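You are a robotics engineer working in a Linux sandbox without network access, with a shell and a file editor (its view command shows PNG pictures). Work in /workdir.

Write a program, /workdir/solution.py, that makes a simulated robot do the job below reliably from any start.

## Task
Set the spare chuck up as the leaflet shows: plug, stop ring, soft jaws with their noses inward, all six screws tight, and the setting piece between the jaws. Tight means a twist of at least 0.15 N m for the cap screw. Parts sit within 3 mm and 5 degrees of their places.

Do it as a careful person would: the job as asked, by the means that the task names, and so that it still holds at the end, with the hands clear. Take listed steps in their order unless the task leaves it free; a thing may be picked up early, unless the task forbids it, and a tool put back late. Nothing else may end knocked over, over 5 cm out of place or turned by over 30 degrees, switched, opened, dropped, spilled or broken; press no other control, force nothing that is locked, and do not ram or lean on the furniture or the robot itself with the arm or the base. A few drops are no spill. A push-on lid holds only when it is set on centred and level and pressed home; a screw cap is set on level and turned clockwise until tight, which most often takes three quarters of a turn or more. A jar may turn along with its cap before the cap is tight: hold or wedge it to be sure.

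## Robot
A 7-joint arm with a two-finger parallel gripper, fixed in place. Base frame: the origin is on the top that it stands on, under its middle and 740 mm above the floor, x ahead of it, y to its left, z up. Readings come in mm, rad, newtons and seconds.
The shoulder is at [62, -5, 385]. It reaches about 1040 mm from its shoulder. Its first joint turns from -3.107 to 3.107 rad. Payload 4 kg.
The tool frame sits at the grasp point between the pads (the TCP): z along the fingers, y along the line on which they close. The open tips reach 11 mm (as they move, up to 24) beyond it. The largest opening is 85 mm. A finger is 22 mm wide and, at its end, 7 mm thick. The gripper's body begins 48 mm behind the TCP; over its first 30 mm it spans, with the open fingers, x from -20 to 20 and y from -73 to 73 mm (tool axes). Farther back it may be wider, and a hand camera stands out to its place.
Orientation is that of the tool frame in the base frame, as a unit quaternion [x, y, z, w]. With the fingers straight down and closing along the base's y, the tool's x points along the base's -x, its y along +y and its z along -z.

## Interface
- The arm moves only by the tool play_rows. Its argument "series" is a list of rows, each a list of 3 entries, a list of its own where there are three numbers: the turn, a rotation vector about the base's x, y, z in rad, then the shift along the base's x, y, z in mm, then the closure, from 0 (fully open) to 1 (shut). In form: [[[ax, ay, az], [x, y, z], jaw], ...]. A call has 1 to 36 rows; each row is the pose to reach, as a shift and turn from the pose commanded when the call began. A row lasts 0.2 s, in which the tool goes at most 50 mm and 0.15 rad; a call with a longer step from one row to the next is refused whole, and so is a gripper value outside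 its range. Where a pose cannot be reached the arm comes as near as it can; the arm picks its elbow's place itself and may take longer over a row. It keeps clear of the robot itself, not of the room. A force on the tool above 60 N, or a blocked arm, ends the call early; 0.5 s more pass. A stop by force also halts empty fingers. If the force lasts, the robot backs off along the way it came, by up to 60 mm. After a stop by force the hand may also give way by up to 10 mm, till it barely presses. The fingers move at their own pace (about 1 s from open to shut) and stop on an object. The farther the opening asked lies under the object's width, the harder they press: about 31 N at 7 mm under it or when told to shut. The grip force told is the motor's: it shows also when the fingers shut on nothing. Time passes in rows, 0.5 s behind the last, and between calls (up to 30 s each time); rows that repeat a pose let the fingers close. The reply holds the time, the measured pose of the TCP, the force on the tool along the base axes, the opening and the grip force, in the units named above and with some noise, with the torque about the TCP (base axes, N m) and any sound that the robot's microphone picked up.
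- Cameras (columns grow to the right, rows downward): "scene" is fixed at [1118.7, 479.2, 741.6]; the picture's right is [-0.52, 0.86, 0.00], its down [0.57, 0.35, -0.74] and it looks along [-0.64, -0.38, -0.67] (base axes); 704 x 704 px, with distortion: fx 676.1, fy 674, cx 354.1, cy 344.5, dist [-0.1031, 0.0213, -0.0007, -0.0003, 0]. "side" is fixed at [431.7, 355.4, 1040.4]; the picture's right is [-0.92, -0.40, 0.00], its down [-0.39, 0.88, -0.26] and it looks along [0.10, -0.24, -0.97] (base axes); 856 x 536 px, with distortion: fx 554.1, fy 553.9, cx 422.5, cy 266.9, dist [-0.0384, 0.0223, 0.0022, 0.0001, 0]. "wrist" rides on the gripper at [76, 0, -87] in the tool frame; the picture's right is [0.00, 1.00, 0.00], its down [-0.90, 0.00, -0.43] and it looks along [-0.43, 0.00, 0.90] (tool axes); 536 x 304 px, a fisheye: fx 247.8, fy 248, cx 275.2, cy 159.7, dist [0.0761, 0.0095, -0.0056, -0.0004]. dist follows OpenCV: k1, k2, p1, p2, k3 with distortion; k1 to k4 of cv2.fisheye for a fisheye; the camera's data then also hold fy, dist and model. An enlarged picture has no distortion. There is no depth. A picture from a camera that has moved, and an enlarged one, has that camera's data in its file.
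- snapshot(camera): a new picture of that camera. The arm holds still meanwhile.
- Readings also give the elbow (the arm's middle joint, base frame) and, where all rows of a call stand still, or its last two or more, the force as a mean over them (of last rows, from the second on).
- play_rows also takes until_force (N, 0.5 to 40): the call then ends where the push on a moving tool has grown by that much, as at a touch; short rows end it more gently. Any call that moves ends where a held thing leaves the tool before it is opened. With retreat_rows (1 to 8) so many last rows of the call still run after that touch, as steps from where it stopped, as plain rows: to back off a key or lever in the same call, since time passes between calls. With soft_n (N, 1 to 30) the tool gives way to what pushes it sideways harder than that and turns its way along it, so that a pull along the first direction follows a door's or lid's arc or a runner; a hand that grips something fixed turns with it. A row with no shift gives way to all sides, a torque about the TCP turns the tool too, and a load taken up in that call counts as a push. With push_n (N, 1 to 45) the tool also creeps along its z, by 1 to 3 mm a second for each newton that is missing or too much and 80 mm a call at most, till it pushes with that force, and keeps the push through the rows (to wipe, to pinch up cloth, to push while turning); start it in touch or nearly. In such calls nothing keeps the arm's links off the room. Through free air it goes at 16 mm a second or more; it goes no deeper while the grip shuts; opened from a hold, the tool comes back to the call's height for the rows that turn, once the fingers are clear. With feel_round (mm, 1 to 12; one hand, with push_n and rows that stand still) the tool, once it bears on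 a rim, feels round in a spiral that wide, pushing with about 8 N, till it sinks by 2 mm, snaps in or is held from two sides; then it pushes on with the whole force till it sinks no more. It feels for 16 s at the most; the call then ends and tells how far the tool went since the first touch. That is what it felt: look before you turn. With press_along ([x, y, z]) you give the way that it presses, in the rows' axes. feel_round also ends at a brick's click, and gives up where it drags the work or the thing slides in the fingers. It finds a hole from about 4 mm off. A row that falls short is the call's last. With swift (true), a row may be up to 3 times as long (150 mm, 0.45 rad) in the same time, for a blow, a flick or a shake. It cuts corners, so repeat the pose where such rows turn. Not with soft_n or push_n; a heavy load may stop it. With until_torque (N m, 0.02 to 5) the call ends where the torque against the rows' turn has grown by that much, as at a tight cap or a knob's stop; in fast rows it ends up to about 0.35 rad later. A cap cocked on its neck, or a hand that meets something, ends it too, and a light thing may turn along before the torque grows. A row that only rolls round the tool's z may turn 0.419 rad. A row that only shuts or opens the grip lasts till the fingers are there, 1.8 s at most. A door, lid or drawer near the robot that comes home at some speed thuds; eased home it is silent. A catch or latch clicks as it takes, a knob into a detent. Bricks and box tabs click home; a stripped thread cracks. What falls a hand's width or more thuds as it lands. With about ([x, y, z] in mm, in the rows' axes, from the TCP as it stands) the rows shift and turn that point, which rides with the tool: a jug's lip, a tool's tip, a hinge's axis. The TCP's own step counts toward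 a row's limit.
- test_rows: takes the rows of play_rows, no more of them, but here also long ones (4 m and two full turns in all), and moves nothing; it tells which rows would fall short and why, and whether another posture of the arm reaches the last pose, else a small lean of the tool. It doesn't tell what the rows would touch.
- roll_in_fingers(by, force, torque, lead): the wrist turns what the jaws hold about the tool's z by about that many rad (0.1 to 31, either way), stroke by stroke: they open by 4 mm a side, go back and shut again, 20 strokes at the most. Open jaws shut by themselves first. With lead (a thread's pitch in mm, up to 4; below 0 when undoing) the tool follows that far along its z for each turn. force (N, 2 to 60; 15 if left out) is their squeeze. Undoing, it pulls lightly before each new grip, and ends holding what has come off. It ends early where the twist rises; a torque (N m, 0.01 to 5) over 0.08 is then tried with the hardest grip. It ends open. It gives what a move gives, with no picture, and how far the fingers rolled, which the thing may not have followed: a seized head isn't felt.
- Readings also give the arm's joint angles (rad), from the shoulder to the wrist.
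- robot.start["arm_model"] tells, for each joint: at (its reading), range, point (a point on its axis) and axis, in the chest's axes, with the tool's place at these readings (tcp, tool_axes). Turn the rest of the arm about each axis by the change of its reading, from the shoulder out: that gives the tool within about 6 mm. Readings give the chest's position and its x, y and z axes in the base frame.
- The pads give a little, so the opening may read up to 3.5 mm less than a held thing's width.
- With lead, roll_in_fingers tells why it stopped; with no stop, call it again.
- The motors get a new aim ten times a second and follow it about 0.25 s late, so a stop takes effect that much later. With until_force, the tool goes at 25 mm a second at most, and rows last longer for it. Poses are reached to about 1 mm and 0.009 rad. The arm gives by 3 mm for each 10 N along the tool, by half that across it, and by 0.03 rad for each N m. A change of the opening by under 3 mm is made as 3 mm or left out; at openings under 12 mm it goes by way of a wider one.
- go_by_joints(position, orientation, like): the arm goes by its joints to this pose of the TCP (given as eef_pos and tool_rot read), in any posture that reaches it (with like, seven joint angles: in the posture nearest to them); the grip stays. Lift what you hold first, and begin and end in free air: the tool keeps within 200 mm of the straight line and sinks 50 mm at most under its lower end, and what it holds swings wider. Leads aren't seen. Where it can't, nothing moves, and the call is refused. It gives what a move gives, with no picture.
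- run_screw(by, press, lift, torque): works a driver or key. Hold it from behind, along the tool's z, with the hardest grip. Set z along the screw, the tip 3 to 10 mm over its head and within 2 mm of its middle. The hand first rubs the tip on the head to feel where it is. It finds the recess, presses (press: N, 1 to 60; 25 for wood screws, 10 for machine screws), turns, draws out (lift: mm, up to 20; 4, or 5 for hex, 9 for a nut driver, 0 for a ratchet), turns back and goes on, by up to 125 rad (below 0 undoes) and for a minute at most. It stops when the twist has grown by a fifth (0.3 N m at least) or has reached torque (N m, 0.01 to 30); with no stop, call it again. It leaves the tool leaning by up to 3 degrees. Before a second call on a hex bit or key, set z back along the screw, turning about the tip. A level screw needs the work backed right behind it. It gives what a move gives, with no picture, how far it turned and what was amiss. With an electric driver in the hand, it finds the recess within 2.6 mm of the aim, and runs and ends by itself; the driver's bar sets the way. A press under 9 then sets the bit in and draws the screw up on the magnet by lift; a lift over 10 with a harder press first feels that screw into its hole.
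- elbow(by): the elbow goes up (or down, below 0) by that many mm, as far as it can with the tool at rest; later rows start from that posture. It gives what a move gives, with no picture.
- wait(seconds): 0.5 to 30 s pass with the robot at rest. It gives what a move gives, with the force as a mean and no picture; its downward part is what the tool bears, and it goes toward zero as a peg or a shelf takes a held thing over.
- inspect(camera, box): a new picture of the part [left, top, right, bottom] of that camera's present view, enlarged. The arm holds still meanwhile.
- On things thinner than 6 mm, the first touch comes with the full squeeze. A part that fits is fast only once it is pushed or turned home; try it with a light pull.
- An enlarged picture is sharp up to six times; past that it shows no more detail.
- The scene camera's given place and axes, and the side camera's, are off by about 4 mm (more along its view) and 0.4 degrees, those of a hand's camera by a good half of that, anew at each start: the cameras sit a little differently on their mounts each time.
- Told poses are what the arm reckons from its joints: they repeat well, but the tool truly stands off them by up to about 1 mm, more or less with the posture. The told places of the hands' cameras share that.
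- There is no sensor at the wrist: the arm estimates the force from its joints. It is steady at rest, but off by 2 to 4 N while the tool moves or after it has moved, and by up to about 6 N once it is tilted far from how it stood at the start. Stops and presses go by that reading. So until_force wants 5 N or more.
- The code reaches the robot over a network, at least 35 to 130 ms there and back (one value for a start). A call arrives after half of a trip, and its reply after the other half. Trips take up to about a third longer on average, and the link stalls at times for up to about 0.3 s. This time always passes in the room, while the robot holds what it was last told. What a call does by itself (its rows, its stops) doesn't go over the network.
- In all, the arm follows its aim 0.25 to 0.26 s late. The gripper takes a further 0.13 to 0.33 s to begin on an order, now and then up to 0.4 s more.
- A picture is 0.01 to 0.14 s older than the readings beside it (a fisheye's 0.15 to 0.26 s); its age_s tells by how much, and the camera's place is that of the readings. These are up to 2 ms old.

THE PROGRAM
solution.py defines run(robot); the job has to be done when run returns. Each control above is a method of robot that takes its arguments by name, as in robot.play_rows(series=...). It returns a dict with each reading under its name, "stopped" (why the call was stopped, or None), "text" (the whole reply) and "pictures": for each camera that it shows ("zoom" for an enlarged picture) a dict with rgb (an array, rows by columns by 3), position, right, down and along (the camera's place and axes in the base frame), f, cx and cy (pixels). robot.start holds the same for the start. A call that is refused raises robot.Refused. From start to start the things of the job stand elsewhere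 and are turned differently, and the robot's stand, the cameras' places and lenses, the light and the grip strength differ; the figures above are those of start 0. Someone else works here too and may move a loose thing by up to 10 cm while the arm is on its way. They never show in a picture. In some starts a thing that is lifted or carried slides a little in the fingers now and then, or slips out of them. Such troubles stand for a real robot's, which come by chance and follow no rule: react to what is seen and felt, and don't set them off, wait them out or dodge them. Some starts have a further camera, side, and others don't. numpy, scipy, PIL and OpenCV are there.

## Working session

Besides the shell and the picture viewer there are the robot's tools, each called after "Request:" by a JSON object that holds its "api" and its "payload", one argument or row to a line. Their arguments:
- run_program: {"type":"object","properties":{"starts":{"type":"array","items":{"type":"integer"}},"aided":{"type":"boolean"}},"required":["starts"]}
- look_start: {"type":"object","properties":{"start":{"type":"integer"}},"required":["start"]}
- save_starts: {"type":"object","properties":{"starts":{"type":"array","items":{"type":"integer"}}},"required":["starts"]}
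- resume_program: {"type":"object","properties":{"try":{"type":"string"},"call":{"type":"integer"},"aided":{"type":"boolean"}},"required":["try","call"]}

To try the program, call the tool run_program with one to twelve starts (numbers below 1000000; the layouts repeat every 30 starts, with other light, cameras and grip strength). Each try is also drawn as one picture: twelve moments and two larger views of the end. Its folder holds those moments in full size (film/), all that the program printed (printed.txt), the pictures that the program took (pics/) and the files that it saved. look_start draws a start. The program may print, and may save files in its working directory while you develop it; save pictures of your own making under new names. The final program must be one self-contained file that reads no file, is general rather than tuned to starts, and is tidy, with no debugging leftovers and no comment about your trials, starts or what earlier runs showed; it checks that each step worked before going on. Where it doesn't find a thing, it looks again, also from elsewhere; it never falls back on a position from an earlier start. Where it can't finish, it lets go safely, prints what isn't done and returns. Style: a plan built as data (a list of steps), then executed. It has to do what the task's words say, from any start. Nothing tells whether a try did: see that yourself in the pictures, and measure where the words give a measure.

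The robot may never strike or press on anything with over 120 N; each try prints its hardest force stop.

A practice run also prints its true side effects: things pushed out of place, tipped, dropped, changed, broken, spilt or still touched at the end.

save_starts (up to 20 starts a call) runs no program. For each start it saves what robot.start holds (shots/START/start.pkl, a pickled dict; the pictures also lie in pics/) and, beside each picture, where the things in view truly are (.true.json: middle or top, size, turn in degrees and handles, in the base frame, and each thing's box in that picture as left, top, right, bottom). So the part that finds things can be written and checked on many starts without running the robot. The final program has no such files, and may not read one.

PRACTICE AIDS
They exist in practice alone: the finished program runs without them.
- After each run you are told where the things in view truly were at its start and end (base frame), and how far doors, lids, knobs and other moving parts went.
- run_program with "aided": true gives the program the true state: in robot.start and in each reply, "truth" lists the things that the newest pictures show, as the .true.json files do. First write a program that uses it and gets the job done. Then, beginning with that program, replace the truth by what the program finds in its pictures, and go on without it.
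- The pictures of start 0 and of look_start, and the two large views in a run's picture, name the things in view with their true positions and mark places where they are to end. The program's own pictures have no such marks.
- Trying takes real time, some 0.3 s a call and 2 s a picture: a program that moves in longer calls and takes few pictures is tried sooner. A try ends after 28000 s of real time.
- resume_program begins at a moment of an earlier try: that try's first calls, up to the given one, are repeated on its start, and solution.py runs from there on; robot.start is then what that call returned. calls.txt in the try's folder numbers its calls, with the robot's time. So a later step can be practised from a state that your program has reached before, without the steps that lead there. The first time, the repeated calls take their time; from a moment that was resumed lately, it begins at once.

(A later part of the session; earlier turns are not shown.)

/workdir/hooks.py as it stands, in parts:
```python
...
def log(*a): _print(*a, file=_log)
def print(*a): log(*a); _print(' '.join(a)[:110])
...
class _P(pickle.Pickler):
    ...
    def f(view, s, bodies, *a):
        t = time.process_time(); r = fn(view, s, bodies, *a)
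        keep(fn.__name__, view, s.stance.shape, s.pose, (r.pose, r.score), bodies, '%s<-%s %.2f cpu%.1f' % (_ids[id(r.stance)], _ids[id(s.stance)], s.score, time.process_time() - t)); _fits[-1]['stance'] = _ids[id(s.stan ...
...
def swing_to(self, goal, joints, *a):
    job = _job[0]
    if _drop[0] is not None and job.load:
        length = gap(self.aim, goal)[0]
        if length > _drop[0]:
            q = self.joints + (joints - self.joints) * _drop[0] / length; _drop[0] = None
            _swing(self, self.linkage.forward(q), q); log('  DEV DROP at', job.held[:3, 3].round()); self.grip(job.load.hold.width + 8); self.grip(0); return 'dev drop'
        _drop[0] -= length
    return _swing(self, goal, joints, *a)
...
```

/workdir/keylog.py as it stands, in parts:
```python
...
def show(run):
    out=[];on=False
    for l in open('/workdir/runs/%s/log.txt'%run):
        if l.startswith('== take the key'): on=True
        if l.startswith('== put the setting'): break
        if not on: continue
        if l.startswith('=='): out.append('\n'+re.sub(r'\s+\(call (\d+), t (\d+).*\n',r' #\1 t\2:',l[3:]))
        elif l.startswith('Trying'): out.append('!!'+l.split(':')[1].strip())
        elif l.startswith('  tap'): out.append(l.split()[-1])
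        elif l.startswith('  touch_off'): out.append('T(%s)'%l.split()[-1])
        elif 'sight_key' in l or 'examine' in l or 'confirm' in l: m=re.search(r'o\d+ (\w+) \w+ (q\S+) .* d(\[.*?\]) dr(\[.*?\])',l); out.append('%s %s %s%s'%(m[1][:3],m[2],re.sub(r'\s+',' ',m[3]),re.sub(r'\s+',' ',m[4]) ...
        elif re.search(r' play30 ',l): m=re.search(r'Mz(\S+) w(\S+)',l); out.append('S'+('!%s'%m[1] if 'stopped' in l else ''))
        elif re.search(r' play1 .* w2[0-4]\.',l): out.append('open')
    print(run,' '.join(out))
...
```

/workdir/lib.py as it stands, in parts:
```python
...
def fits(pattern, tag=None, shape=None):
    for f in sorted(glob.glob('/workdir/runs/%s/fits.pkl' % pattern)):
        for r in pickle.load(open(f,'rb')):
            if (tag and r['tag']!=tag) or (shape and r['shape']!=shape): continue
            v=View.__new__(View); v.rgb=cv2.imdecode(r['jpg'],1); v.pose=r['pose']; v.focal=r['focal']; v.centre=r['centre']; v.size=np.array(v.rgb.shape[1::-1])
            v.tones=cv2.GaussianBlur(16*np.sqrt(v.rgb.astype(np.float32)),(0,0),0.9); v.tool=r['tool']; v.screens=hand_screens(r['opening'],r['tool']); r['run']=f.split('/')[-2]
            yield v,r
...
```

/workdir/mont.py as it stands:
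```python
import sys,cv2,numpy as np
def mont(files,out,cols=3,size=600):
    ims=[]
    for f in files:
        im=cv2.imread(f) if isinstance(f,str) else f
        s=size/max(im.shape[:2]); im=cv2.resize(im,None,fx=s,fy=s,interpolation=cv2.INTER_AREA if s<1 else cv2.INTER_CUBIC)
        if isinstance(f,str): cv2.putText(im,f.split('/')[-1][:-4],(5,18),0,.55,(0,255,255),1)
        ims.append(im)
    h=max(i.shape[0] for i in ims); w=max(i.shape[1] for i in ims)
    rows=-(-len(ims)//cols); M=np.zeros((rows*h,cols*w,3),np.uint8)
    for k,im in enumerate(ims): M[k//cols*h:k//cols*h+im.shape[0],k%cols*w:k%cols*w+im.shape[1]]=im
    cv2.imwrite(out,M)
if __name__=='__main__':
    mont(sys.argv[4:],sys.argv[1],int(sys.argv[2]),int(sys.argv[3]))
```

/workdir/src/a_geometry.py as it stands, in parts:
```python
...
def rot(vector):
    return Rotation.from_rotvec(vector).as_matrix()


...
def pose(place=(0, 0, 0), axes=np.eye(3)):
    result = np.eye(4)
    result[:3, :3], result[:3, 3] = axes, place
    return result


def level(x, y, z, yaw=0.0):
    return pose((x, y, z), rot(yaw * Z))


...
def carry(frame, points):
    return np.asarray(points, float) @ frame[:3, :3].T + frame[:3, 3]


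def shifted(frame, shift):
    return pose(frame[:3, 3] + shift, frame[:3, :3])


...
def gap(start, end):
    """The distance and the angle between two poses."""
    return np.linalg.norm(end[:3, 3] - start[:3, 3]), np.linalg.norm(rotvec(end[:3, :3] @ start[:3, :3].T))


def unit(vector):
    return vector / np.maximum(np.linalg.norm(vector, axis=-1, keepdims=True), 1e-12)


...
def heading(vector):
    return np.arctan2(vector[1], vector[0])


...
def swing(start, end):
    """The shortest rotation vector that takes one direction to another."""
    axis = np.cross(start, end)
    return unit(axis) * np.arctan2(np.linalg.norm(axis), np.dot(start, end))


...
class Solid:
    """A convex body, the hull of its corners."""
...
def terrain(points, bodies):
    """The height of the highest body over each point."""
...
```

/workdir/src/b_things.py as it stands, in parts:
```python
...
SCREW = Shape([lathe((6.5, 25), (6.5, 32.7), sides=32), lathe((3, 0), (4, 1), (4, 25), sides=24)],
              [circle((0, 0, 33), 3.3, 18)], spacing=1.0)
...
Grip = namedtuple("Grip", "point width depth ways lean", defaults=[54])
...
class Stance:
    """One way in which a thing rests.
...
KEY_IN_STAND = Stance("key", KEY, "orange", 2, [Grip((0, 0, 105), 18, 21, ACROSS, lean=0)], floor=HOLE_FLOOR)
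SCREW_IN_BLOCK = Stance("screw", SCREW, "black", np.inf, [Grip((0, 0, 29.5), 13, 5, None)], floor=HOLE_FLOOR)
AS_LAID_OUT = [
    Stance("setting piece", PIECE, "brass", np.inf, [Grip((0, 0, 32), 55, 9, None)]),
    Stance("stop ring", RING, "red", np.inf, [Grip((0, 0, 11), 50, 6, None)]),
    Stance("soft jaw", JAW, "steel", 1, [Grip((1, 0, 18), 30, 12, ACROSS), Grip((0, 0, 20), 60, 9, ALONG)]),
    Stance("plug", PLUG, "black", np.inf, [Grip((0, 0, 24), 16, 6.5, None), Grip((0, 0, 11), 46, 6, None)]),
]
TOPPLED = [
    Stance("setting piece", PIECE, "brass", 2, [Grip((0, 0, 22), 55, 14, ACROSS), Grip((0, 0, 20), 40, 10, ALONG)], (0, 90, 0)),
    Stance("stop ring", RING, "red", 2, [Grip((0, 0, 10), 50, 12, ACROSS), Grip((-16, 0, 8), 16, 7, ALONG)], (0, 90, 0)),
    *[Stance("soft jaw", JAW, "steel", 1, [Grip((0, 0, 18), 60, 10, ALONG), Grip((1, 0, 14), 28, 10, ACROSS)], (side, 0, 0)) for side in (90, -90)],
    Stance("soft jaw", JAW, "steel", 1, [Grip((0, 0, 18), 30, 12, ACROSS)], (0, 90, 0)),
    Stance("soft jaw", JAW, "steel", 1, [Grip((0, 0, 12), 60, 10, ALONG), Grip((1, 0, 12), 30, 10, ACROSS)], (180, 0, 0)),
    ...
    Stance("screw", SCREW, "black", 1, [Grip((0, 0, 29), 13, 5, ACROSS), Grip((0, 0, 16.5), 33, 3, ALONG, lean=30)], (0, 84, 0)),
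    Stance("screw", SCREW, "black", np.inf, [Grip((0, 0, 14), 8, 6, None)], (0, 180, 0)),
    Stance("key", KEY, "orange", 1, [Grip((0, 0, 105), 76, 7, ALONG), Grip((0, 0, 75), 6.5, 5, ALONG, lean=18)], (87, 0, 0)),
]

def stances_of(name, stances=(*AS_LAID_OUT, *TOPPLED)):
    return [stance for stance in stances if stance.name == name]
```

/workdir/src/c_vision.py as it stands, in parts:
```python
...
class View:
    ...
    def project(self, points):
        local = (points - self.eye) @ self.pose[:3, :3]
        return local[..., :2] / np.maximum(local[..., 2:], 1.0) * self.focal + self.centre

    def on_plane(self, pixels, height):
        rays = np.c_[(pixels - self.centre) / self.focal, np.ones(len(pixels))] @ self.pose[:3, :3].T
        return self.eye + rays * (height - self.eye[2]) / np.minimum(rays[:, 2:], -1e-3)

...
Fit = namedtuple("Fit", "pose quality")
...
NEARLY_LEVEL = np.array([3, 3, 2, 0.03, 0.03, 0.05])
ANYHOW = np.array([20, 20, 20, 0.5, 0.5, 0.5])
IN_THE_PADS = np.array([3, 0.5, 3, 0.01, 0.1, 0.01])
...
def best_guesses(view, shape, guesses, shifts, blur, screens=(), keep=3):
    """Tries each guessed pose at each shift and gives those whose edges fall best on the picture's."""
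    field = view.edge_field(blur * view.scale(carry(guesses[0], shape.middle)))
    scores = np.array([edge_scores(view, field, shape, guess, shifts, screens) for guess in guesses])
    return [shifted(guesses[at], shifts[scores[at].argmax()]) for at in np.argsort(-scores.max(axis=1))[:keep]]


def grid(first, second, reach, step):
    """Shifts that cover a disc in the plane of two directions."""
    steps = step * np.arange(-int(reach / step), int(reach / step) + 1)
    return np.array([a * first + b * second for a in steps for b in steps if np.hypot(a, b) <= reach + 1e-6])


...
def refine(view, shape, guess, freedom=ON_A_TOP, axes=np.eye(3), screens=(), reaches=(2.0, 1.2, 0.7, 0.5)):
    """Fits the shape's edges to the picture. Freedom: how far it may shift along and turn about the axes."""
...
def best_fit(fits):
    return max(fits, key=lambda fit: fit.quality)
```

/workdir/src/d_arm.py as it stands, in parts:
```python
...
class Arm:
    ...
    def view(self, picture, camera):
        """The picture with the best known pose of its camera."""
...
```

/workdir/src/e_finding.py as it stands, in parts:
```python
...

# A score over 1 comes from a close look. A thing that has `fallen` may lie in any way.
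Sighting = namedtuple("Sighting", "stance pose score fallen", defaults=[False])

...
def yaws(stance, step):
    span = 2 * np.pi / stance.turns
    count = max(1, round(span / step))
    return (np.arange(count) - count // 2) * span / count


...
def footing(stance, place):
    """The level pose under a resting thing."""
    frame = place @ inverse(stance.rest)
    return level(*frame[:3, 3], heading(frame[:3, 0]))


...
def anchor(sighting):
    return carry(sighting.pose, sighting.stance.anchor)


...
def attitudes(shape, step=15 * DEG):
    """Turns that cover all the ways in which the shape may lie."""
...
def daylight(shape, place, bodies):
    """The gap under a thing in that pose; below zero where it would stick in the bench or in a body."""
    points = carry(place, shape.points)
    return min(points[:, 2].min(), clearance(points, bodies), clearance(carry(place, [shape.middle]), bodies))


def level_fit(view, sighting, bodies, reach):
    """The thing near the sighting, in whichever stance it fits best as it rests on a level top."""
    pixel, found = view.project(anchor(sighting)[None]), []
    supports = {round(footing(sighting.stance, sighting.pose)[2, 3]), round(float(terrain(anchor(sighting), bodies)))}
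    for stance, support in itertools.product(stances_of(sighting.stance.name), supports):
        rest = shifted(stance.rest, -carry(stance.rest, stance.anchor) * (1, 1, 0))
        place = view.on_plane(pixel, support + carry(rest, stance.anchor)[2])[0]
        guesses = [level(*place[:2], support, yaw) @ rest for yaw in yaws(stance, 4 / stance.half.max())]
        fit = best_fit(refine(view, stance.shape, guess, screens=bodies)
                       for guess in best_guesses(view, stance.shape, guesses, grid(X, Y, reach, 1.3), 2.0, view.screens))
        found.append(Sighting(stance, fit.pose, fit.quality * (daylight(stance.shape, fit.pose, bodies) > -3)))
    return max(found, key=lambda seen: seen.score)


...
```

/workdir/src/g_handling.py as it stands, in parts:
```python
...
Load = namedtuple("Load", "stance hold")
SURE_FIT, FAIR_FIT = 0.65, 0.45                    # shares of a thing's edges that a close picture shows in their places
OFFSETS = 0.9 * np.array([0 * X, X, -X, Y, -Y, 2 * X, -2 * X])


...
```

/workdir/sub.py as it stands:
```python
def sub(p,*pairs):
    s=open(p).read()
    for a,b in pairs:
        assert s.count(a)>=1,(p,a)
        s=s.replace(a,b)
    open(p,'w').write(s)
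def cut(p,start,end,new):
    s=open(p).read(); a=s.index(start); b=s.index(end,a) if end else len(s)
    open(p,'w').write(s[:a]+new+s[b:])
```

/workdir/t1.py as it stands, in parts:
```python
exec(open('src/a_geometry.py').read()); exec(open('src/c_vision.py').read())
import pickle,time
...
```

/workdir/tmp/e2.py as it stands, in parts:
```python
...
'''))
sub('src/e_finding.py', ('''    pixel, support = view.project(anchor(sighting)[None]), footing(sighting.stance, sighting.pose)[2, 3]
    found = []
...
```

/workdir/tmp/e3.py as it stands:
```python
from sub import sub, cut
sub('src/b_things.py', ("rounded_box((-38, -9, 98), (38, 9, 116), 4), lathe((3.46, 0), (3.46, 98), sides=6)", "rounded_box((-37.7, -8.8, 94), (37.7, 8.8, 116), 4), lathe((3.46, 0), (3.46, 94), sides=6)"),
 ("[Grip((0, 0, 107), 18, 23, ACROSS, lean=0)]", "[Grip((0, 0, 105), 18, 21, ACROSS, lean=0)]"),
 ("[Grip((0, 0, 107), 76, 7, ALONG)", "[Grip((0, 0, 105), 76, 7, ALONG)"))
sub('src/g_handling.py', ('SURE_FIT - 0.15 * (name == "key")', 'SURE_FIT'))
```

```bash
cd /workdir && cat > ep.py <<'EOF'
import sys,re
# ep.py run 'step text' [first] [count] : condensed log
run,what=sys.argv[1:3]; first=int(sys.argv[3]) if len(sys.argv)>3 else 0; n=int(sys.argv[4]) if len(sys.argv)>4 else 40
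out=[];on=False
for l in open('/workdir/runs/%s/log.txt'%run):
    l=re.sub(r'\s+',' ',l).strip().replace('[ ','[').replace(' ]',']')
    if l.startswith('=='): on=what in l
    if not on: continue
    if l.startswith('#'):
        if 'stopped' in l or 'left the' in l or 'blocked' in l or 'dev drop' in l: out.append(re.sub(r' e\[.*?\]| Mz\S+| q3,7\[.*?\]| t\d+\.\d','',l)[:110])
        continue
    if l.startswith('peaks'):
        out.append(re.sub(r"[\[\]',]|\.(?=[ \]])| cpu\S+",'',l)[:90]); continue
    l=re.sub(r' rv\[.*?\]| dr\[.*?\]| d\[.*?\]|(?<=\d\.\d)\d(?=[ \]])(?![^\[]*\[)' if 0 else r' rv\[.*?\]| dr\[.*?\]| d\[.*?\]','',l)
    out.append(l[:150])
print('\n'.join(out[first:first+n])); print('(%d lines)'%len(out))
EOF
python3 ep.py 019_start1 'screw 1' 0 42; python3 ep.py 019_start2 'screw 6' 0 36
```

```text
== put in screw 1 (call 411, t 773, wall 663)
plan SCREW_IN_BLOCK w13 [274.6 97.7 55.9] yaw-165 tilt6 -> SCREW_IN_BLOCK [560. 14. 78.] drop7 cpu0.5
o185 examine SCREW q0.81 at [272.88 97.34 6.]
plan SCREW_IN_BLOCK w13 [275. 97.8 55.9] yaw-167 tilt6 -> SCREW_IN_BLOCK [560. 14. 78.] drop7 cpu0.2
#420 go_b [340.5 20. 119.4] yaw-178 tilt6 F[1.2, -0.4, -0.9] w0.0 the held thing left the tool; the commanded 
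Trying to put in screw 1: the screw slipped out of the fingers.
== put in screw 1 (call 422, t 792, wall 675)
peaks TOPPLED9 340 -0 7 0.59 337 26 7 0.35 303 131 46 0.34 311 95 46 0.33
peaks TOPPLED10 342 128 41 0.51 280 128 41 0.50 311 94 41 0.41 342 92 41 0.39
o187 level_fit SCREW q0.78 at [336.84 28.7 3.87] TOPPLED9<-TOPPLED9 0.59 cpu0.2
plan TOPPLED9 w13 [339.2 2.1 27.4] yaw-85 tilt6 -> TOPPLED9 [709. 6. 4.] drop0 cpu0.5
o188 examine SCREW q0.85 at [335.82 27.86 3.87]
o189 examine6 SCREW q0.88 at [335.8 27.8 3.61]
plan TOPPLED9 w13 [338.5 2.6 28.1] yaw-84 tilt12 -> TOPPLED9 [709. 6. 4.] drop0 cpu0.5
o190 check_hold SCREW q0.84 at [707.8 4.97 15.6]
plan TOPPLED9 w13 [694. -18.7 26.3] yaw-121 tilt0 -> TOPPLED9 [709. 6. 4.] drop0 cpu0.6
o191 examine SCREW q0.83 at [709.75 6.16 3.87]
o192 examine6 SCREW q0.72 at [709.51 6.32 3.56]
plan TOPPLED9 w13 [694.8 -18.5 26.3] yaw-121 tilt0 -> TOPPLED9 [709. 6. 4.] drop0 cpu0.5
o193 check_hold SCREW q0.85 at [707.36 3.91 14.21]
plan TOPPLED9 w13 [694. -18.7 26.3] yaw-121 tilt0 -> TOPPLED9 [709. 6. 4.] drop0 cpu0.5
o194 examine SCREW q0.79 at [709.6 6.44 3.87]
o195 examine6 SCREW q0.79 at [709.34 6.57 3.67]
plan TOPPLED9 w13 [694.7 -18.2 26.3] yaw-121 tilt0 -> TOPPLED9 [709. 6. 4.] drop0 cpu0.5
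o196 check_hold SCREW q0.87 at [707.86 4.8 15.56]
plan TOPPLED9 w13 [694. -18.7 26.3] yaw-121 tilt0 -> TOPPLED9 [709. 6. 4.] drop0 cpu0.5
o197 examine SCREW q0.84 at [709.86 5.79 3.87]
o198 examine6 SCREW q0.78 at [709.47 5.98 3.61]
plan TOPPLED9 w13 [694.6 -18.7 26.3] yaw-122 tilt0 -> TOPPLED9 [709. 6. 4.] drop0 cpu0.6
o199 check_hold SCREW q0.82 at [707.81 5.85 16.82]
plan TOPPLED9 w13 [694. -18.7 26.3] yaw-121 tilt0 -> TOPPLED9 [709. 6. 4.] drop0 cpu0.6
o200 examine SCREW q0.78 at [708.9 6.63 3.87]
o201 examine6 SCREW q0.83 at [708.87 6.67 3.66]
plan TOPPLED9 w13 [694.4 -18.3 26.3] yaw-120 tilt0 -> TOPPLED9 [709. 6. 4.] drop0 cpu0.6
o202 check_hold SCREW q0.87 at [707.1 4.25 13.82]
plan TOPPLED9 w13 [694. -18.7 26.3] yaw-121 tilt0 -> TOPPLED9 [709. 6. 4.] drop0 cpu0.6
o203 examine SCREW q0.81 at [709.43 6.22 3.87]
o204 examine6 SCREW q0.79 at [709.26 6.33 3.67]
plan TOPPLED9 w13 [694.3 -18.4 26.3] yaw-122 tilt0 -> TOPPLED9 [709. 6. 4.] drop0 cpu0.6
o205 check_hold SCREW q0.86 at [707.35 4.47 14.22]
plan TOPPLED9 w13 [694. -18.7 26.3] yaw-121 tilt0 -> TOPPLED9 [709. 6. 4.] drop0 cpu0.6
o206 examine SCREW q0.81 at [709.33 6.13 3.87]
(425 lines)
== put in screw 6 (call 289, t 529, wall 468)
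scan 2.0s ['KEY_IN_STAND [298. 155.] 0.90', 'PIECE_UP [196. 59.] 0.63', 'TOPPLED6 [33. 341.] 0.38', 'TOPPLED6 [10. 304.] 0.37', 'TOPPLED6 [89. 394.] 0
plan TOPPLED9 None cpu2.6
plan TOPPLED9 w13 [142. 418.4 26.8] yaw-49 tilt-46 -> SCREW_IN_BLOCK [339. 306. 78.] drop14 cpu1.0
o074 examine SCREW q0.03 at [152.26 433.76 3.87]
o075 examine6 SCREW q0.00 at [115.84 447.92 3.87]
o076 level_fit SCREW q0.26 at [143.75 390.46 3.87] TOPPLED9<-TOPPLED9 0.43 cpu0.2
o077 leaning_fit SCREW q0.08 at [163.44 417.55 26.] TOPPLED10<-TOPPLED9 0.43 cpu0.7
peaks TOPPLED9 184 282 29 0.30 163 304 7 0.26 187 327 7 0.21 184 274 29 0.20
peaks TOPPLED10 208 309 19 0.20 112 261 19 0.19 167 301 41 0.13 190 326 19 0.08
o079 level_fit SCREW q0.67 at [206.19 256.05 25.87] TOPPLED9<-TOPPLED9 0.30 cpu0.2
plan TOPPLED9 w13 [182.8 287.8 48.8] yaw-234 tilt-46 -> SCREW_IN_BLOCK [339. 306. 78.] drop14 cpu1.2
o080 examine SCREW q0.38 at [205.85 274.48 25.87]
o081 examine6 SCREW q0.00 at [211.43 249.1 6.09]
o082 level_fit SCREW q0.38 at [181.94 249.6 25.87] TOPPLED9<-TOPPLED9 1.67 cpu0.2
o083 leaning_fit SCREW q0.36 at [165.84 262.92 25.] TOPPLED9<-TOPPLED9 1.67 cpu0.6
o084 search SCREW q0.10 at [162.49 228.81 6.02]
o085 search SCREW q0.28 at [137.38 251.74 6.01]
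o086 search SCREW q0.29 at [185.1 249.7 6.]
o087 search SCREW q0.36 at [158.15 273.12 5.99]
o088 search SCREW q0.16 at [205.34 271.22 5.99]
o089 search SCREW q0.25 at [180.8 297.22 5.98]
peaks TOPPLED9 168 268 29 0.63 183 273 29 0.45 189 278 29 0.43 322 315 86 0.38
peaks TOPPLED10 181 295 41 0.68 183 252 41 0.58 160 274 41 0.52 161 276 41 0.40
o091 level_fit SCREW q0.48 at [180.92 295.09 54.7] TOPPLED10<-TOPPLED10 0.68 cpu0.2
o092 level_fit SCREW q0.64 at [194.24 278.8 25.87] TOPPLED9<-TOPPLED9 0.63 cpu0.2
o093 level_fit SCREW q0.38 at [184.15 252.63 54.7] TOPPLED10<-TOPPLED10 0.58 cpu0.2
o094 level_fit SCREW q0.35 at [326.98 286.02 82.87] TOPPLED9<-TOPPLED9 0.38 cpu0.2
o095 level_fit SCREW q0.16 at [183.37 219.58 32.7] TOPPLED10<-TOPPLED9 0.27 cpu0.2
o096 level_fit SCREW q0.29 at [160.08 231.66 25.87] TOPPLED9<-TOPPLED9 0.28 cpu0.2
o097 leaning_fit SCREW q0.00 at [182.79 291.67 93.84] TOPPLED10<-TOPPLED10 0.68 cpu0.9
o098 leaning_fit SCREW q0.73 at [194.41 278.95 28.55] TOPPLED9<-TOPPLED9 0.63 cpu0.9
plan TOPPLED9 w13 [168.6 267.9 52.] yaw-157 tilt2 -> TOPPLED9 [531. 471. 4.] drop0 cpu0.8
o099 examine SCREW q0.67 at [196.84 280.23 29.13]
o100 examine6 SCREW q0.95 at [194.43 280.23 24.42]
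plan TOPPLED9 w33 [180.2 272.9 47.8] yaw-66 tilt-2 -> TOPPLED9 [531. 471. 4.] drop0 cpu0.4
(523 lines)
```

```bash
cd /workdir && python3 ep.py 019_start2 'screw 6' 36 14; python3 ep.py 019_start29 'screw 6' 0 30 | cut -c1-120;  python3 ep.py 019_start3 'screw 5' 0 400 | grep -v peaks | grep -E "plan|Trying|examine |#" | awk 'NR<12 || NR>80' | head -32 | cut -c1-120
```

```text
o101 examine SCREW q0.62 at [193.92 281.03 24.73]
o102 examine6 SCREW q0.81 at [193.76 280.2 22.42]
o103 level_fit SCREW q0.68 at [193.74 281.67 25.87] TOPPLED9<-TOPPLED9 1.95 cpu0.6
o104 leaning_fit SCREW q0.00 at [193.74 280.17 22.49] TOPPLED9<-TOPPLED9 1.95 cpu0.9
plan TOPPLED9 w13 [167.7 269.4 48.3] yaw-155 tilt-0 -> TOPPLED9 [531. 471. 4.] drop0 cpu0.8
o105 examine SCREW q0.66 at [194.97 279.66 25.87]
o106 examine6 SCREW q0.70 at [193.81 279.64 23.4]
plan TOPPLED9 w13 [168.3 268.6 48.3] yaw-157 tilt0 -> TOPPLED9 [531. 471. 4.] drop0 cpu0.7
o107 check_hold SCREW q0.67 at [531.97 470.25 13.75]
plan TOPPLED9 w13 [538.3 443.3 26.3] yaw-76 tilt0 -> TOPPLED9 [531. 471. 4.] drop0 cpu0.8
o108 examine SCREW q0.79 at [532.87 471.23 3.87]
o109 examine6 SCREW q0.79 at [532.79 471.29 3.99]
plan TOPPLED9 w13 [539.3 443.1 26.3] yaw-77 tilt0 -> TOPPLED9 [531. 471. 4.] drop0 cpu0.7
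o110 check_hold SCREW q0.72 at [531.61 470.47 15.67]
(523 lines)
== put in screw 6 (call 453, t 827, wall 677)
scan 2.0s ['KEY_IN_STAND [-50. -320.] 0.90', 'PIECE_UP [-38. -212.] 0.60', 'JAW_UP [-303. -92.] 0.35', 'JAW_UP [77. -600
plan TOPPLED9 w13 [-212.5 -40.1 26.3] yaw-7 tilt-0 -> TOPPLED9 [-121. -354. 4.] drop0 cpu0.5
Trying to put in screw 6: the robot refused go_by_joints: it found no way there; nothing moved.
== put in screw 6 (call 456, t 841, wall 687)
plan TOPPLED9 w13 [-212.5 -40.1 26.3] yaw-7 tilt-0 -> TOPPLED9 [-121. -354. 4.] drop0 cpu0.5
Trying to put in screw 6: the robot refused go_by_joints: it found no way there; nothing moved.
== put in screw 6 (call 457, t 844, wall 690)
plan TOPPLED9 w13 [-212.5 -40.1 26.3] yaw-7 tilt-0 -> TOPPLED9 [-121. -354. 4.] drop0 cpu0.5
o132 examine SCREW q0.00 at [-215.57 -25.36 3.87]
o133 examine6 SCREW q0.00 at [-241.12 -36.56 3.87]
Trying to put in screw 6: the robot refused go_by_joints: it found no way there; nothing moved.
== put in screw 6 (call 463, t 861, wall 699)
scan 2.1s ['KEY_IN_STAND [-50. -320.] 0.90', 'PIECE_UP [-38. -212.] 0.60', 'JAW_UP [-303. -92.] 0.35', 'JAW_UP [77. -600
plan TOPPLED9 w13 [-211.9 -3. 26.8] yaw-255 tilt46 -> SCREW_IN_BLOCK [-84. -520. 78.] drop14 cpu0.8
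o134 examine SCREW q0.02 at [-215.96 15.14 3.87]
o135 examine6 SCREW q0.00 at [-221.99 35.08 3.87]
o136 level_fit SCREW q0.06 at [-197.87 -19.02 32.7] TOPPLED10<-TOPPLED9 0.37 cpu0.2
o137 leaning_fit SCREW q0.11 at [-213.55 10.6 30.13] TOPPLED10<-TOPPLED9 0.37 cpu0.8
peaks TOPPLED9 -304 105 7 0.36 -304 -90 35 0.30 -111 85 109 0.27 -330 103 7 0.26
peaks TOPPLED10 -297 105 19 0.27 -302 -85 46 0.26 -309 -32 19 0.20 -327 103 19 0.20
o139 level_fit SCREW q0.35 at [-275.57 103.11 3.87] TOPPLED9<-TOPPLED9 0.36 cpu0.2
o140 level_fit SCREW q0.27 at [-319.93 -61.19 31.87] TOPPLED9<-TOPPLED9 0.30 cpu0.2
o141 level_fit SCREW q0.30 at [-314.99 -37.45 32.7] TOPPLED10<-TOPPLED9 0.25 cpu0.2
o142 level_fit SCREW q0.25 at [-148.2 86.85 105.87] TOPPLED9<-TOPPLED9 0.27 cpu0.2
o143 level_fit SCREW q0.32 at [-300.94 103.27 3.87] TOPPLED9<-TOPPLED9 0.26 cpu0.2
o144 level_fit SCREW q0.26 at [-279.93 99.58 3.87] TOPPLED9<-TOPPLED9 0.23 cpu0.2
o145 leaning_fit SCREW q0.00 at [-270.81 98.77 16.98] TOPPLED9<-TOPPLED9 0.36 cpu0.9
o146 leaning_fit SCREW q0.00 at [-287.23 -56.7 58.88] TOPPLED9<-TOPPLED9 0.30 cpu0.7
o147 leaning_fit SCREW q0.00 at [-299.23 -1.05 48.89] TOPPLED9<-TOPPLED9 0.25 cpu0.7
(172 lines)
plan TOPPLED9 w13 [443.9 -384.7 26.8] yaw-109 tilt46 -> SCREW_IN_BLOCK [440. -114. 78.] drop14 cpu1.2
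o105 examine SCREW q0.38 at [415.91 -402.44 3.87]
plan TOPPLED9 w13 [307.9 -351.7 26.8] yaw-175 tilt46 -> SCREW_IN_BLOCK [440. -114. 78.] drop14 cpu1.2
o112 examine SCREW q0.21 at [279.53 -364.23 3.87]
plan TOPPLED10 w8 [244.8 -352.3 36.] yaw-182 tilt54 -> TOPPLED9 [643. -130. 4.] drop12 cpu21.0
o117 examine SCREW q0.12 at [230.39 -343.86 32.7]
plan TOPPLED10 None cpu39.3
plan TOPPLED9 w13 [128.8 -293.4 26.8] yaw-186 tilt46 -> SCREW_IN_BLOCK [440. -114. 78.] drop14 cpu0.8
o122 examine SCREW q0.00 at [97.13 -297.46 3.87]
plan SCREW_IN_BLOCK w13 [446.2 -109.3 157.4] yaw-160 tilt3 -> SCREW_IN_BLOCK [440. -114. 78.] drop7 cpu0.6
o135 examine SCREW q0.28 at [430.97 -119.71 108.]
o387 examine SCREW q0.20 at [408.67 -125.12 139.7]
plan TOPPLED9 None cpu4.5
plan TOPPLED9 w13 [236.7 -350.3 26.8] yaw-189 tilt46 -> SCREW_IN_BLOCK [440. -114. 78.] drop14 cpu1.2
o401 examine SCREW q0.23 at [229.6 -338.1 3.87]
plan TOPPLED10 None cpu43.5
plan TOPPLED9 w13 [79. -288.5 26.8] yaw6 tilt46 -> SCREW_IN_BLOCK [440. -114. 78.] drop14 cpu1.1
o406 examine SCREW q0.01 at [89.87 -284.96 3.87]
```

```bash
cd /workdir && python3 ep.py 019_start29 'screw 5' 2 24 | cut -c1-120;  python3 ep.py 019_start3 'screw 3' 2 20 | cut -c1-120; python3 ep.py 019_start3 'screw 4' 2 20 | cut -c1-120; python3 ep.py 019_start2 'screw 3' 2 16 | cut -c1-120
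```

```text
o078 examine SCREW q0.81 at [97.07 -337.32 5.99]
plan SCREW_IN_BLOCK w13 [97.1 -337.3 54.9] yaw90 tilt-0 -> SCREW_IN_BLOCK [-56. -520. 78.] drop7 cpu0.1
DEV DROP at [-6. -443. 128.]
Trying to put in screw 5: the screw slipped out of the fingers.
== put in screw 5 (call 381, t 688, wall 528)
peaks TOPPLED9 53 -319 7 0.55 81 -316 7 0.51 11 -556 118 0.44 16 -446 77 0.40
peaks TOPPLED10 24 -455 130 0.59 11 -478 130 0.55 25 -455 130 0.54 50 -324 19 0.42
o080 level_fit SCREW q0.47 at [24.3 -456.75 143.7] TOPPLED10<-TOPPLED10 0.59 cpu0.2
o081 level_fit SCREW q0.45 at [10.96 -478.68 143.7] TOPPLED10<-TOPPLED10 0.55 cpu0.2
o082 level_fit SCREW q0.61 at [81.32 -312.28 3.87] TOPPLED9<-TOPPLED9 0.55 cpu0.2
o083 level_fit SCREW q0.48 at [51.01 -316.05 3.87] TOPPLED9<-TOPPLED9 0.51 cpu0.2
o084 level_fit SCREW q0.39 at [22.5 -582.93 114.87] TOPPLED9<-TOPPLED9 0.44 cpu0.2
o085 level_fit SCREW q0.00 at [28.56 -483.24 82.87] TOPPLED9<-TOPPLED9 0.39 cpu0.2
o086 leaning_fit SCREW q0.00 at [10.28 -449.91 226.45] TOPPLED10<-TOPPLED10 0.59 cpu0.8
o087 leaning_fit SCREW q0.89 at [11.03 -480.27 115.18] SCREW_IN_BLOCK<-TOPPLED10 0.55 cpu1.0
plan SCREW_IN_BLOCK w13 [9. -474.4 164.8] yaw89 tilt-3 -> SCREW_IN_BLOCK [-56. -520. 78.] drop7 cpu0.5
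o088 examine SCREW q0.29 at [11.76 -488.36 115.26]
o089 examine6 SCREW q0.28 at [9.56 -487.66 118.05]
o090 level_fit SCREW q0.29 at [6.73 -488.34 114.87] TOPPLED9<-SCREW_IN_BLOCK 1.89 cpu0.5
o091 leaning_fit SCREW q0.00 at [9.61 -487.48 116.32] SCREW_IN_BLOCK<-SCREW_IN_BLOCK 1.89 cpu0.7
peaks TOPPLED9 54 -318 7 0.51 12 -557 118 0.40 -37 -508 77 0.40 -6 -523 93 0.37
peaks TOPPLED10 12 -479 130 0.58 25 -458 130 0.57 26 -458 130 0.54 26 -580 130 0.37
o093 level_fit SCREW q0.38 at [30.07 -488.36 114.87] TOPPLED9<-TOPPLED10 0.58 cpu0.2
o094 level_fit SCREW q0.39 at [24.39 -458.58 143.7] TOPPLED10<-TOPPLED10 0.57 cpu0.2
(72 lines)
o053 examine SCREW q0.84 at [694.14 -233.96 5.99]
plan SCREW_IN_BLOCK w13 [694.1 -234. 54.9] yaw-197 tilt-0 -> SCREW_IN_BLOCK [480. -45. 78.] drop7 cpu0.1
DEV DROP at [676. -169. 100.]
Trying to put in screw 3: the screw slipped out of the fingers.
== put in screw 3 (call 231, t 364, wall 310)
o054 search SCREW q0.23 at [662.25 -230.02 6.01]
o055 search SCREW q0.26 at [662.76 -197.09 6.02]
o056 search SCREW q0.24 at [694.86 -229.44 5.99]
peaks TOPPLED9 664 -195 29 0.33 677 -179 7 0.32 672 -174 7 0.30 723 -229 46 0.28
peaks TOPPLED10 664 -195 41 0.62 723 -195 57 0.42 676 -184 41 0.41 664 -226 41 0.40
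o058 level_fit SCREW q0.46 at [664.07 -194.57 54.7] TOPPLED10<-TOPPLED10 0.62 cpu0.2
o059 level_fit SCREW q0.33 at [717.94 -176.01 42.87] TOPPLED9<-TOPPLED10 0.42 cpu0.2
o060 level_fit SCREW q0.28 at [639.74 -214.01 25.87] TOPPLED9<-TOPPLED10 0.40 cpu0.2
o061 level_fit SCREW q0.39 at [673.64 -171.37 32.7] TOPPLED10<-TOPPLED10 0.37 cpu0.2
o062 level_fit SCREW q0.00 at [750.27 -219.77 25.87] TOPPLED9<-TOPPLED10 0.37 cpu0.2
o063 level_fit SCREW q0.38 at [668.29 -180.88 42.87] TOPPLED9<-TOPPLED9 0.27 cpu0.2
o064 leaning_fit SCREW q0.00 at [665.51 -192.58 72.21] TOPPLED10<-TOPPLED10 0.62 cpu0.8
o065 leaning_fit SCREW q0.75 at [720.87 -194.02 64.84] TOPPLED10<-TOPPLED10 0.42 cpu0.8
plan TOPPLED10 w8 [723.5 -194.5 71.9] yaw-201 tilt-3 -> TOPPLED10 [660. -130. 33.] drop0 cpu15.8
o066 examine SCREW q0.36 at [727.26 -198.43 65.96]
(37 lines)
o077 examine SCREW q0.82 at [694.23 -198.34 6.01]
plan SCREW_IN_BLOCK w13 [694.2 -198.3 54.9] yaw-180 tilt-0 -> SCREW_IN_BLOCK [480. -17. 78.] drop7 cpu0.1
DEV DROP at [599. -84. 104.]
Trying to put in screw 4: the screw slipped out of the fingers.
== put in screw 4 (call 289, t 457, wall 408)
peaks TOPPLED9 616 -61 7 0.53 526 -180 17 0.38 609 -84 7 0.38 622 72 25 0.38
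peaks TOPPLED10 608 -84 19 0.49 617 -65 19 0.43 547 -125 130 0.36 676 -172 19 0.34
o079 level_fit SCREW q0.71 at [605.93 -88.89 3.87] TOPPLED9<-TOPPLED9 0.53 cpu0.2
plan TOPPLED9 w13 [615.2 -65.2 28.1] yaw-112 tilt-12 -> TOPPLED9 [671. -118. 4.] drop0 cpu0.4
o080 examine SCREW q0.68 at [605.79 -89.61 3.87]
o081 examine6 SCREW q0.90 at [605.99 -89.3 3.27]
plan TOPPLED9 w13 [614.6 -65.5 28.2] yaw-111 tilt-9 -> TOPPLED9 [671. -118. 4.] drop0 cpu0.4
o082 check_hold SCREW q0.77 at [671.16 -117.21 15.77]
plan TOPPLED9 w13 [651.4 -139.5 26.3] yaw48 tilt-0 -> TOPPLED9 [671. -118. 4.] drop0 cpu0.5
o083 examine SCREW q0.77 at [671.86 -117.77 3.87]
o084 examine6 SCREW q0.88 at [671.46 -118.27 3.09]
plan TOPPLED9 w13 [647.1 -147.6 28.1] yaw48 tilt43 -> SCREW_IN_BLOCK [480. -17. 78.] drop14 cpu0.5
o085 examine SCREW q0.77 at [671.3 -117.5 4.03]
o086 examine6 SCREW q0.84 at [670.41 -118.4 3.33]
plan TOPPLED9 w13 [652.1 -139.1 26.5] yaw48 tilt-0 -> TOPPLED9 [671. -118. 4.] drop0 cpu0.5
(51 lines)
o059 examine SCREW q0.76 at [182.88 249.31 6.]
plan SCREW_IN_BLOCK w13 [182.9 249.3 54.9] yaw-119 tilt-0 -> SCREW_IN_BLOCK [423. 370. 78.] drop7 cpu0.1
DEV DROP at [194. 277. 49.]
Trying to put in screw 3: the screw slipped out of the fingers.
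== put in screw 3 (call 229, t 446, wall 390)
o060 search SCREW q0.11 at [163.35 223.34 6.02]
o061 search SCREW q0.20 at [138.19 255.34 6.01]
o062 search SCREW q0.09 at [184.77 245.09 6.]
peaks TOPPLED9 168 268 29 0.53 188 278 29 0.44 162 278 46 0.41 206 275 46 0.38
peaks TOPPLED10 185 301 57 0.38 190 281 41 0.35 173 273 41 0.33 206 275 57 0.29
o064 level_fit SCREW q0.74 at [194.82 280.43 25.87] TOPPLED9<-TOPPLED9 0.53 cpu0.2
plan TOPPLED9 None cpu3.9
plan SCREW_IN_BLOCK w13 [158.3 274.4 54.9] yaw-120 tilt0 -> SCREW_IN_BLOCK [423. 370. 78.] drop7 cpu0.2
o065 examine SCREW q0.72 at [157.67 274.83 5.99]
plan SCREW_IN_BLOCK w13 [157.7 274.8 54.9] yaw-109 tilt-0 -> SCREW_IN_BLOCK [423. 370. 78.] drop7 cpu0.2
o066 check_hold SCREW q0.83 at [422.98 369.26 119.72]
(19 lines)
```

```bash
cd /workdir/runs && python3 ../mont.py ../tmp/m.png 4 440 019_start29/o079* 019_start29/o082* 019_start29/o083* 019_start29/o087* 019_start3/o057* 019_start3/o061* 019_start3/o065* 019_start2/o064*; python3 ../ep.py 019_start3 'screw 4' 22 12 | cut -c1-120
```

```text
o087 examine SCREW q0.77 at [672.04 -117.75 4.03]
o088 examine6 SCREW q0.88 at [672.13 -117.66 2.]
plan TOPPLED9 w13 [653.1 -140.6 26.9] yaw48 tilt3 -> TOPPLED9 [671. -118. 4.] drop0 cpu0.2
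o089 check_hold SCREW q0.83 at [671.09 -117.27 16.98]
plan TOPPLED9 w13 [651.4 -139.5 26.3] yaw48 tilt-0 -> TOPPLED9 [671. -118. 4.] drop0 cpu0.4
o090 examine SCREW q0.74 at [671.32 -118.55 3.87]
o091 examine6 SCREW q0.89 at [671.37 -118.54 2.06]
plan TOPPLED9 w13 [652.5 -141.7 26.9] yaw48 tilt3 -> TOPPLED9 [671. -118. 4.] drop0 cpu0.1
o092 check_hold SCREW q0.81 at [670.35 -117.47 16.58]
plan TOPPLED9 w13 [651.4 -139.5 26.3] yaw48 tilt-0 -> TOPPLED9 [671. -118. 4.] drop0 cpu0.6
o093 examine SCREW q0.77 at [671.39 -118.22 3.87]
o094 examine6 SCREW q0.90 at [671.09 -118.55 2.79]
(51 lines)
```

View /workdir/tmp/m.png

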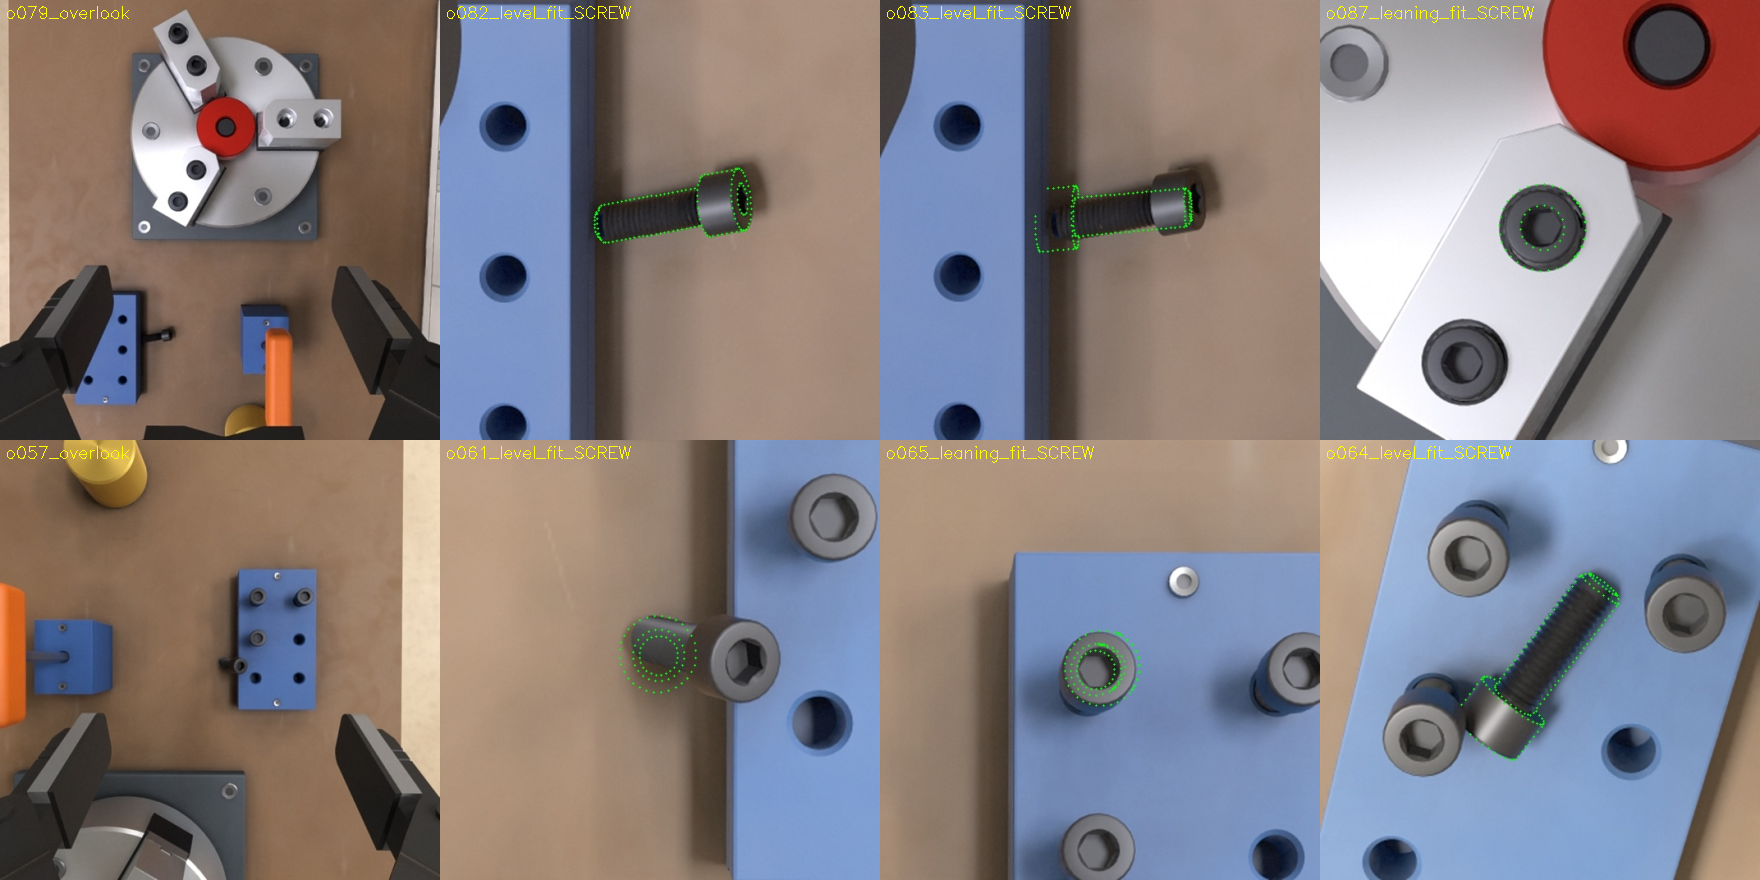

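```bash
cd /workdir && cat > tmp/e4.py <<'EOF'
from sub import sub, cut
sub('src/b_things.py', ('''    Stance("screw", SCREW, "black", np.inf, [Grip((0, 0, 14), 8, 6, None)], (0, 180, 0)),
''', ''), ('''def stances_of(name, stances=(*AS_LAID_OUT, *TOPPLED)):
    return [stance for stance in stances if stance.name == name]''', '''def stances_of(name, in_holes=False):
    """The ways in which a thing may rest on a level top and, if asked for, in the hole of its holder."""
    return [stance for stance in AS_LAID_OUT + TOPPLED + [SCREW_IN_BLOCK, KEY_IN_STAND] * in_holes if stance.name == name]'''))
sub('src/c_vision.py', ("ANYHOW = np.array([20, 20, 20, 0.5, 0.5, 0.5])", "AT_ONE_DEPTH = np.array([20, 20, 0.01, 0.5, 0.5, 0.5])"))
cut('src/e_finding.py', 'def level_fit(', '\x00', '') if 0 else None
s=open('src/e_finding.py').read()
s=s[:s.index('def level_fit(')]+'''def level_fit(view, sighting, bodies):
    """The thing near the sighting, in whichever stance it fits best as it rests on a level top."""
    pixel, found = view.project(anchor(sighting)[None]), []
    supports = {round(footing(sighting.stance, sighting.pose)[2, 3]), round(float(terrain(anchor(sighting), bodies)))}
    for stance, support in itertools.product(stances_of(sighting.stance.name), supports):
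        rest = shifted(stance.rest, -carry(stance.rest, stance.anchor) * (1, 1, 0))
        place = view.on_plane(pixel, support + carry(rest, stance.anchor)[2])[0]
        guesses = [level(*place[:2], support, yaw) @ rest for yaw in yaws(stance, 4 / stance.half.max())]
        fit = best_fit(refine(view, stance.shape, guess, screens=bodies)
                       for guess in best_guesses(view, stance.shape, guesses, grid(X, Y, 11, 1.3), 2.0, view.screens))
        found.append(Sighting(stance, fit.pose, fit.quality * (abs(daylight(stance.shape, fit.pose, bodies)) < 2)))
    return max(found, key=lambda seen: seen.score)


def resting_fit(view, shape, place, bodies, blur):
    """Fits a thing in any attitude, at the depth at which it touches what it lies on."""
    ray = unit(carry(place, shape.middle) - view.eye)
    for reaches in ((2 * blur, 2 * blur, blur), (2.0, 1.2), (0.7, 0.5)):
        fit = refine(view, shape, place, AT_ONE_DEPTH, rot(swing(Z, ray)), bodies, reaches)
        place = fit.pose
        for step in (16, 8, 4, 2, 1, 0.5, 0.25):
            place = shifted(place, np.sign(daylight(shape, place, bodies)) * step * ray)
    return Fit(place, fit.quality * (gap(place, fit.pose)[0] < 4))


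def leaning_fit(view, sighting, bodies, guesses):
    """The thing near the sighting, however it leans; its stance is the one that comes nearest."""
    shape = sighting.stance.shape
    fit = best_fit(resting_fit(view, shape, guess, bodies, 2.0) for guess in guesses)
    if fit.quality < SURE_FIT + 0.1:
        blur = 1 + shape.radius / 18
        guesses = [pose(anchor(sighting) - axes @ sighting.stance.anchor, axes) for axes in attitudes(shape)]
        guesses = best_guesses(view, shape, guesses, grid(*view.pose[:3, :2].T, 5 * blur, blur), blur, keep=10)
        fit = best_fit([fit, *(resting_fit(view, shape, guess, bodies, blur) for guess in guesses)])

    def upright_share(stance):
        """The cosine of the lean from that stance."""
        up, own = fit.pose[2, :3], stance.rest[2, :3]
        return np.cos(np.arccos(up[2]) - np.arccos(own[2])) if shape.round else up @ own

    stance = max(stances_of(sighting.stance.name, in_holes=True), key=upright_share)
    spin = heading(fit.pose[2, :3]) - heading(stance.rest[2, :3]) if shape.round else 0
    return Sighting(stance, fit.pose @ level(0, 0, 0, spin), fit.quality)


def identify(view, sighting, bodies):
    """How the thing near a sighting lies: flat on a level top, unless another way fits clearly better."""
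    flat = level_fit(view, sighting, bodies)
    leaning = leaning_fit(view, sighting, bodies, [sighting.pose, flat.pose]) if flat.score < SURE_FIT + 0.1 else flat
    return leaning if leaning.score > flat.score + 0.1 else flat
'''
open('src/e_finding.py','w').write(s)
sub('src/e_finding.py', ('''
# A score over 1''', '''SURE_FIT, FAIR_FIT = 0.65, 0.45                    # shares of a thing's edges that a close picture shows in their places

# A score over 1'''))
sub('src/g_handling.py', ('''SURE_FIT, FAIR_FIT = 0.65, 0.45                   # shares of a thing's edges that a close picture shows in their places
''', ''))
EOF
grep -n "SURE_FIT, FAIR" src/*.py; PYTHONPATH=$PYTHONPATH:/workdir python3 tmp/e4.py
cat > tmp/t8.py <<'EOF'
exec(open('/workdir/lib.py').read())
# lying angle
A=[];n=0
for v,r in fits('019_start[23]','examine','SCREW'):
    T=r['fit'][0]
    if r['fit'][1]>0.7 and T[2,2]<0.3 and n<400:
        n+=1
        if n%8: continue
        B=[Solid(c) for c in r['bodies']]; f=resting_fit(v,SCREW,T,B,2.0)
        print('%.2f -> %.2f  angle %.1f z %.1f'%(r['fit'][1],f.quality,np.degrees(np.arccos(f.pose[2,2])),f.pose[2,3]), (f.pose-T)[:3,3].round(1))
EOF
python3 tmp/t8.py | head -20
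```

```text
src/g_handling.py:6:SURE_FIT, FAIR_FIT = 0.65, 0.45                    # shares of a thing's edges that a close picture shows in their places
0.80 -> 0.80  angle 82.9 z 3.8 [-0.1  0.  -0.1]
0.82 -> 0.82  angle 83.4 z 3.9 [-0.1  0.   0.1]
0.79 -> 0.77  angle 83.3 z 3.9 [0.  0.1 0. ]
0.81 -> 0.80  angle 83.6 z 4.0 [-0.   0.1  0.1]
0.79 -> 0.78  angle 83.2 z 3.9 [-0.2  0.   0. ]
0.79 -> 0.76  angle 83.0 z 3.8 [-0.  0. -0.]
0.78 -> 0.82  angle 83.2 z 3.9 [-0.  0.  0.]
0.79 -> 0.82  angle 83.2 z 3.9 [-0.1  0.   0. ]
0.79 -> 0.81  angle 82.7 z 3.7 [-0.1  0.  -0.1]
0.81 -> 0.77  angle 83.5 z 4.0 [-0.2  0.   0.1]
0.79 -> 0.80  angle 83.0 z 3.8 [-0.1  0.  -0. ]
0.77 -> 0.79  angle 81.6 z 3.7 [-1.6 -1.8 -0.3]
0.79 -> 0.84  angle 80.6 z 3.6 [-0.7 -0.8 -0.1]
0.79 -> 0.79  angle 80.3 z 3.7 [-3.5 -3.4 -0.1]Traceback (most recent call last):
  File "/workdir/tmp/e4.py", line 66, in <module>
    sub('src/g_handling.py', ('''SURE_FIT, FAIR_FIT = 0.65, 0.45                   # shares of a thing's edges that a close picture shows in their places
    ~~~^^^^^^^^^^^^^^^^^^^^^^^^^^^^^^^^^^^^^^^^^^^^^^^^^^^^^^^^^^^^^^^^^^^^^^^^^^^^^^^^^^^^^^^^^^^^^^^^^^^^^^^^^^^^^^^^^^^^^^^^^^^^^^^^^^^^^^^^^^^^^^^^^^
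    ''', ''))
    ^^^^^^^^^
  File "/workdir/sub.py", line 4, in sub
    assert s.count(a)>=1,(p,a)
           ^^^^^^^^^^^^^
AssertionError: ('src/g_handling.py', "SURE_FIT, FAIR_FIT = 0.65, 0.45                   # shares of a thing's edges that a close picture shows in their places\n")
```

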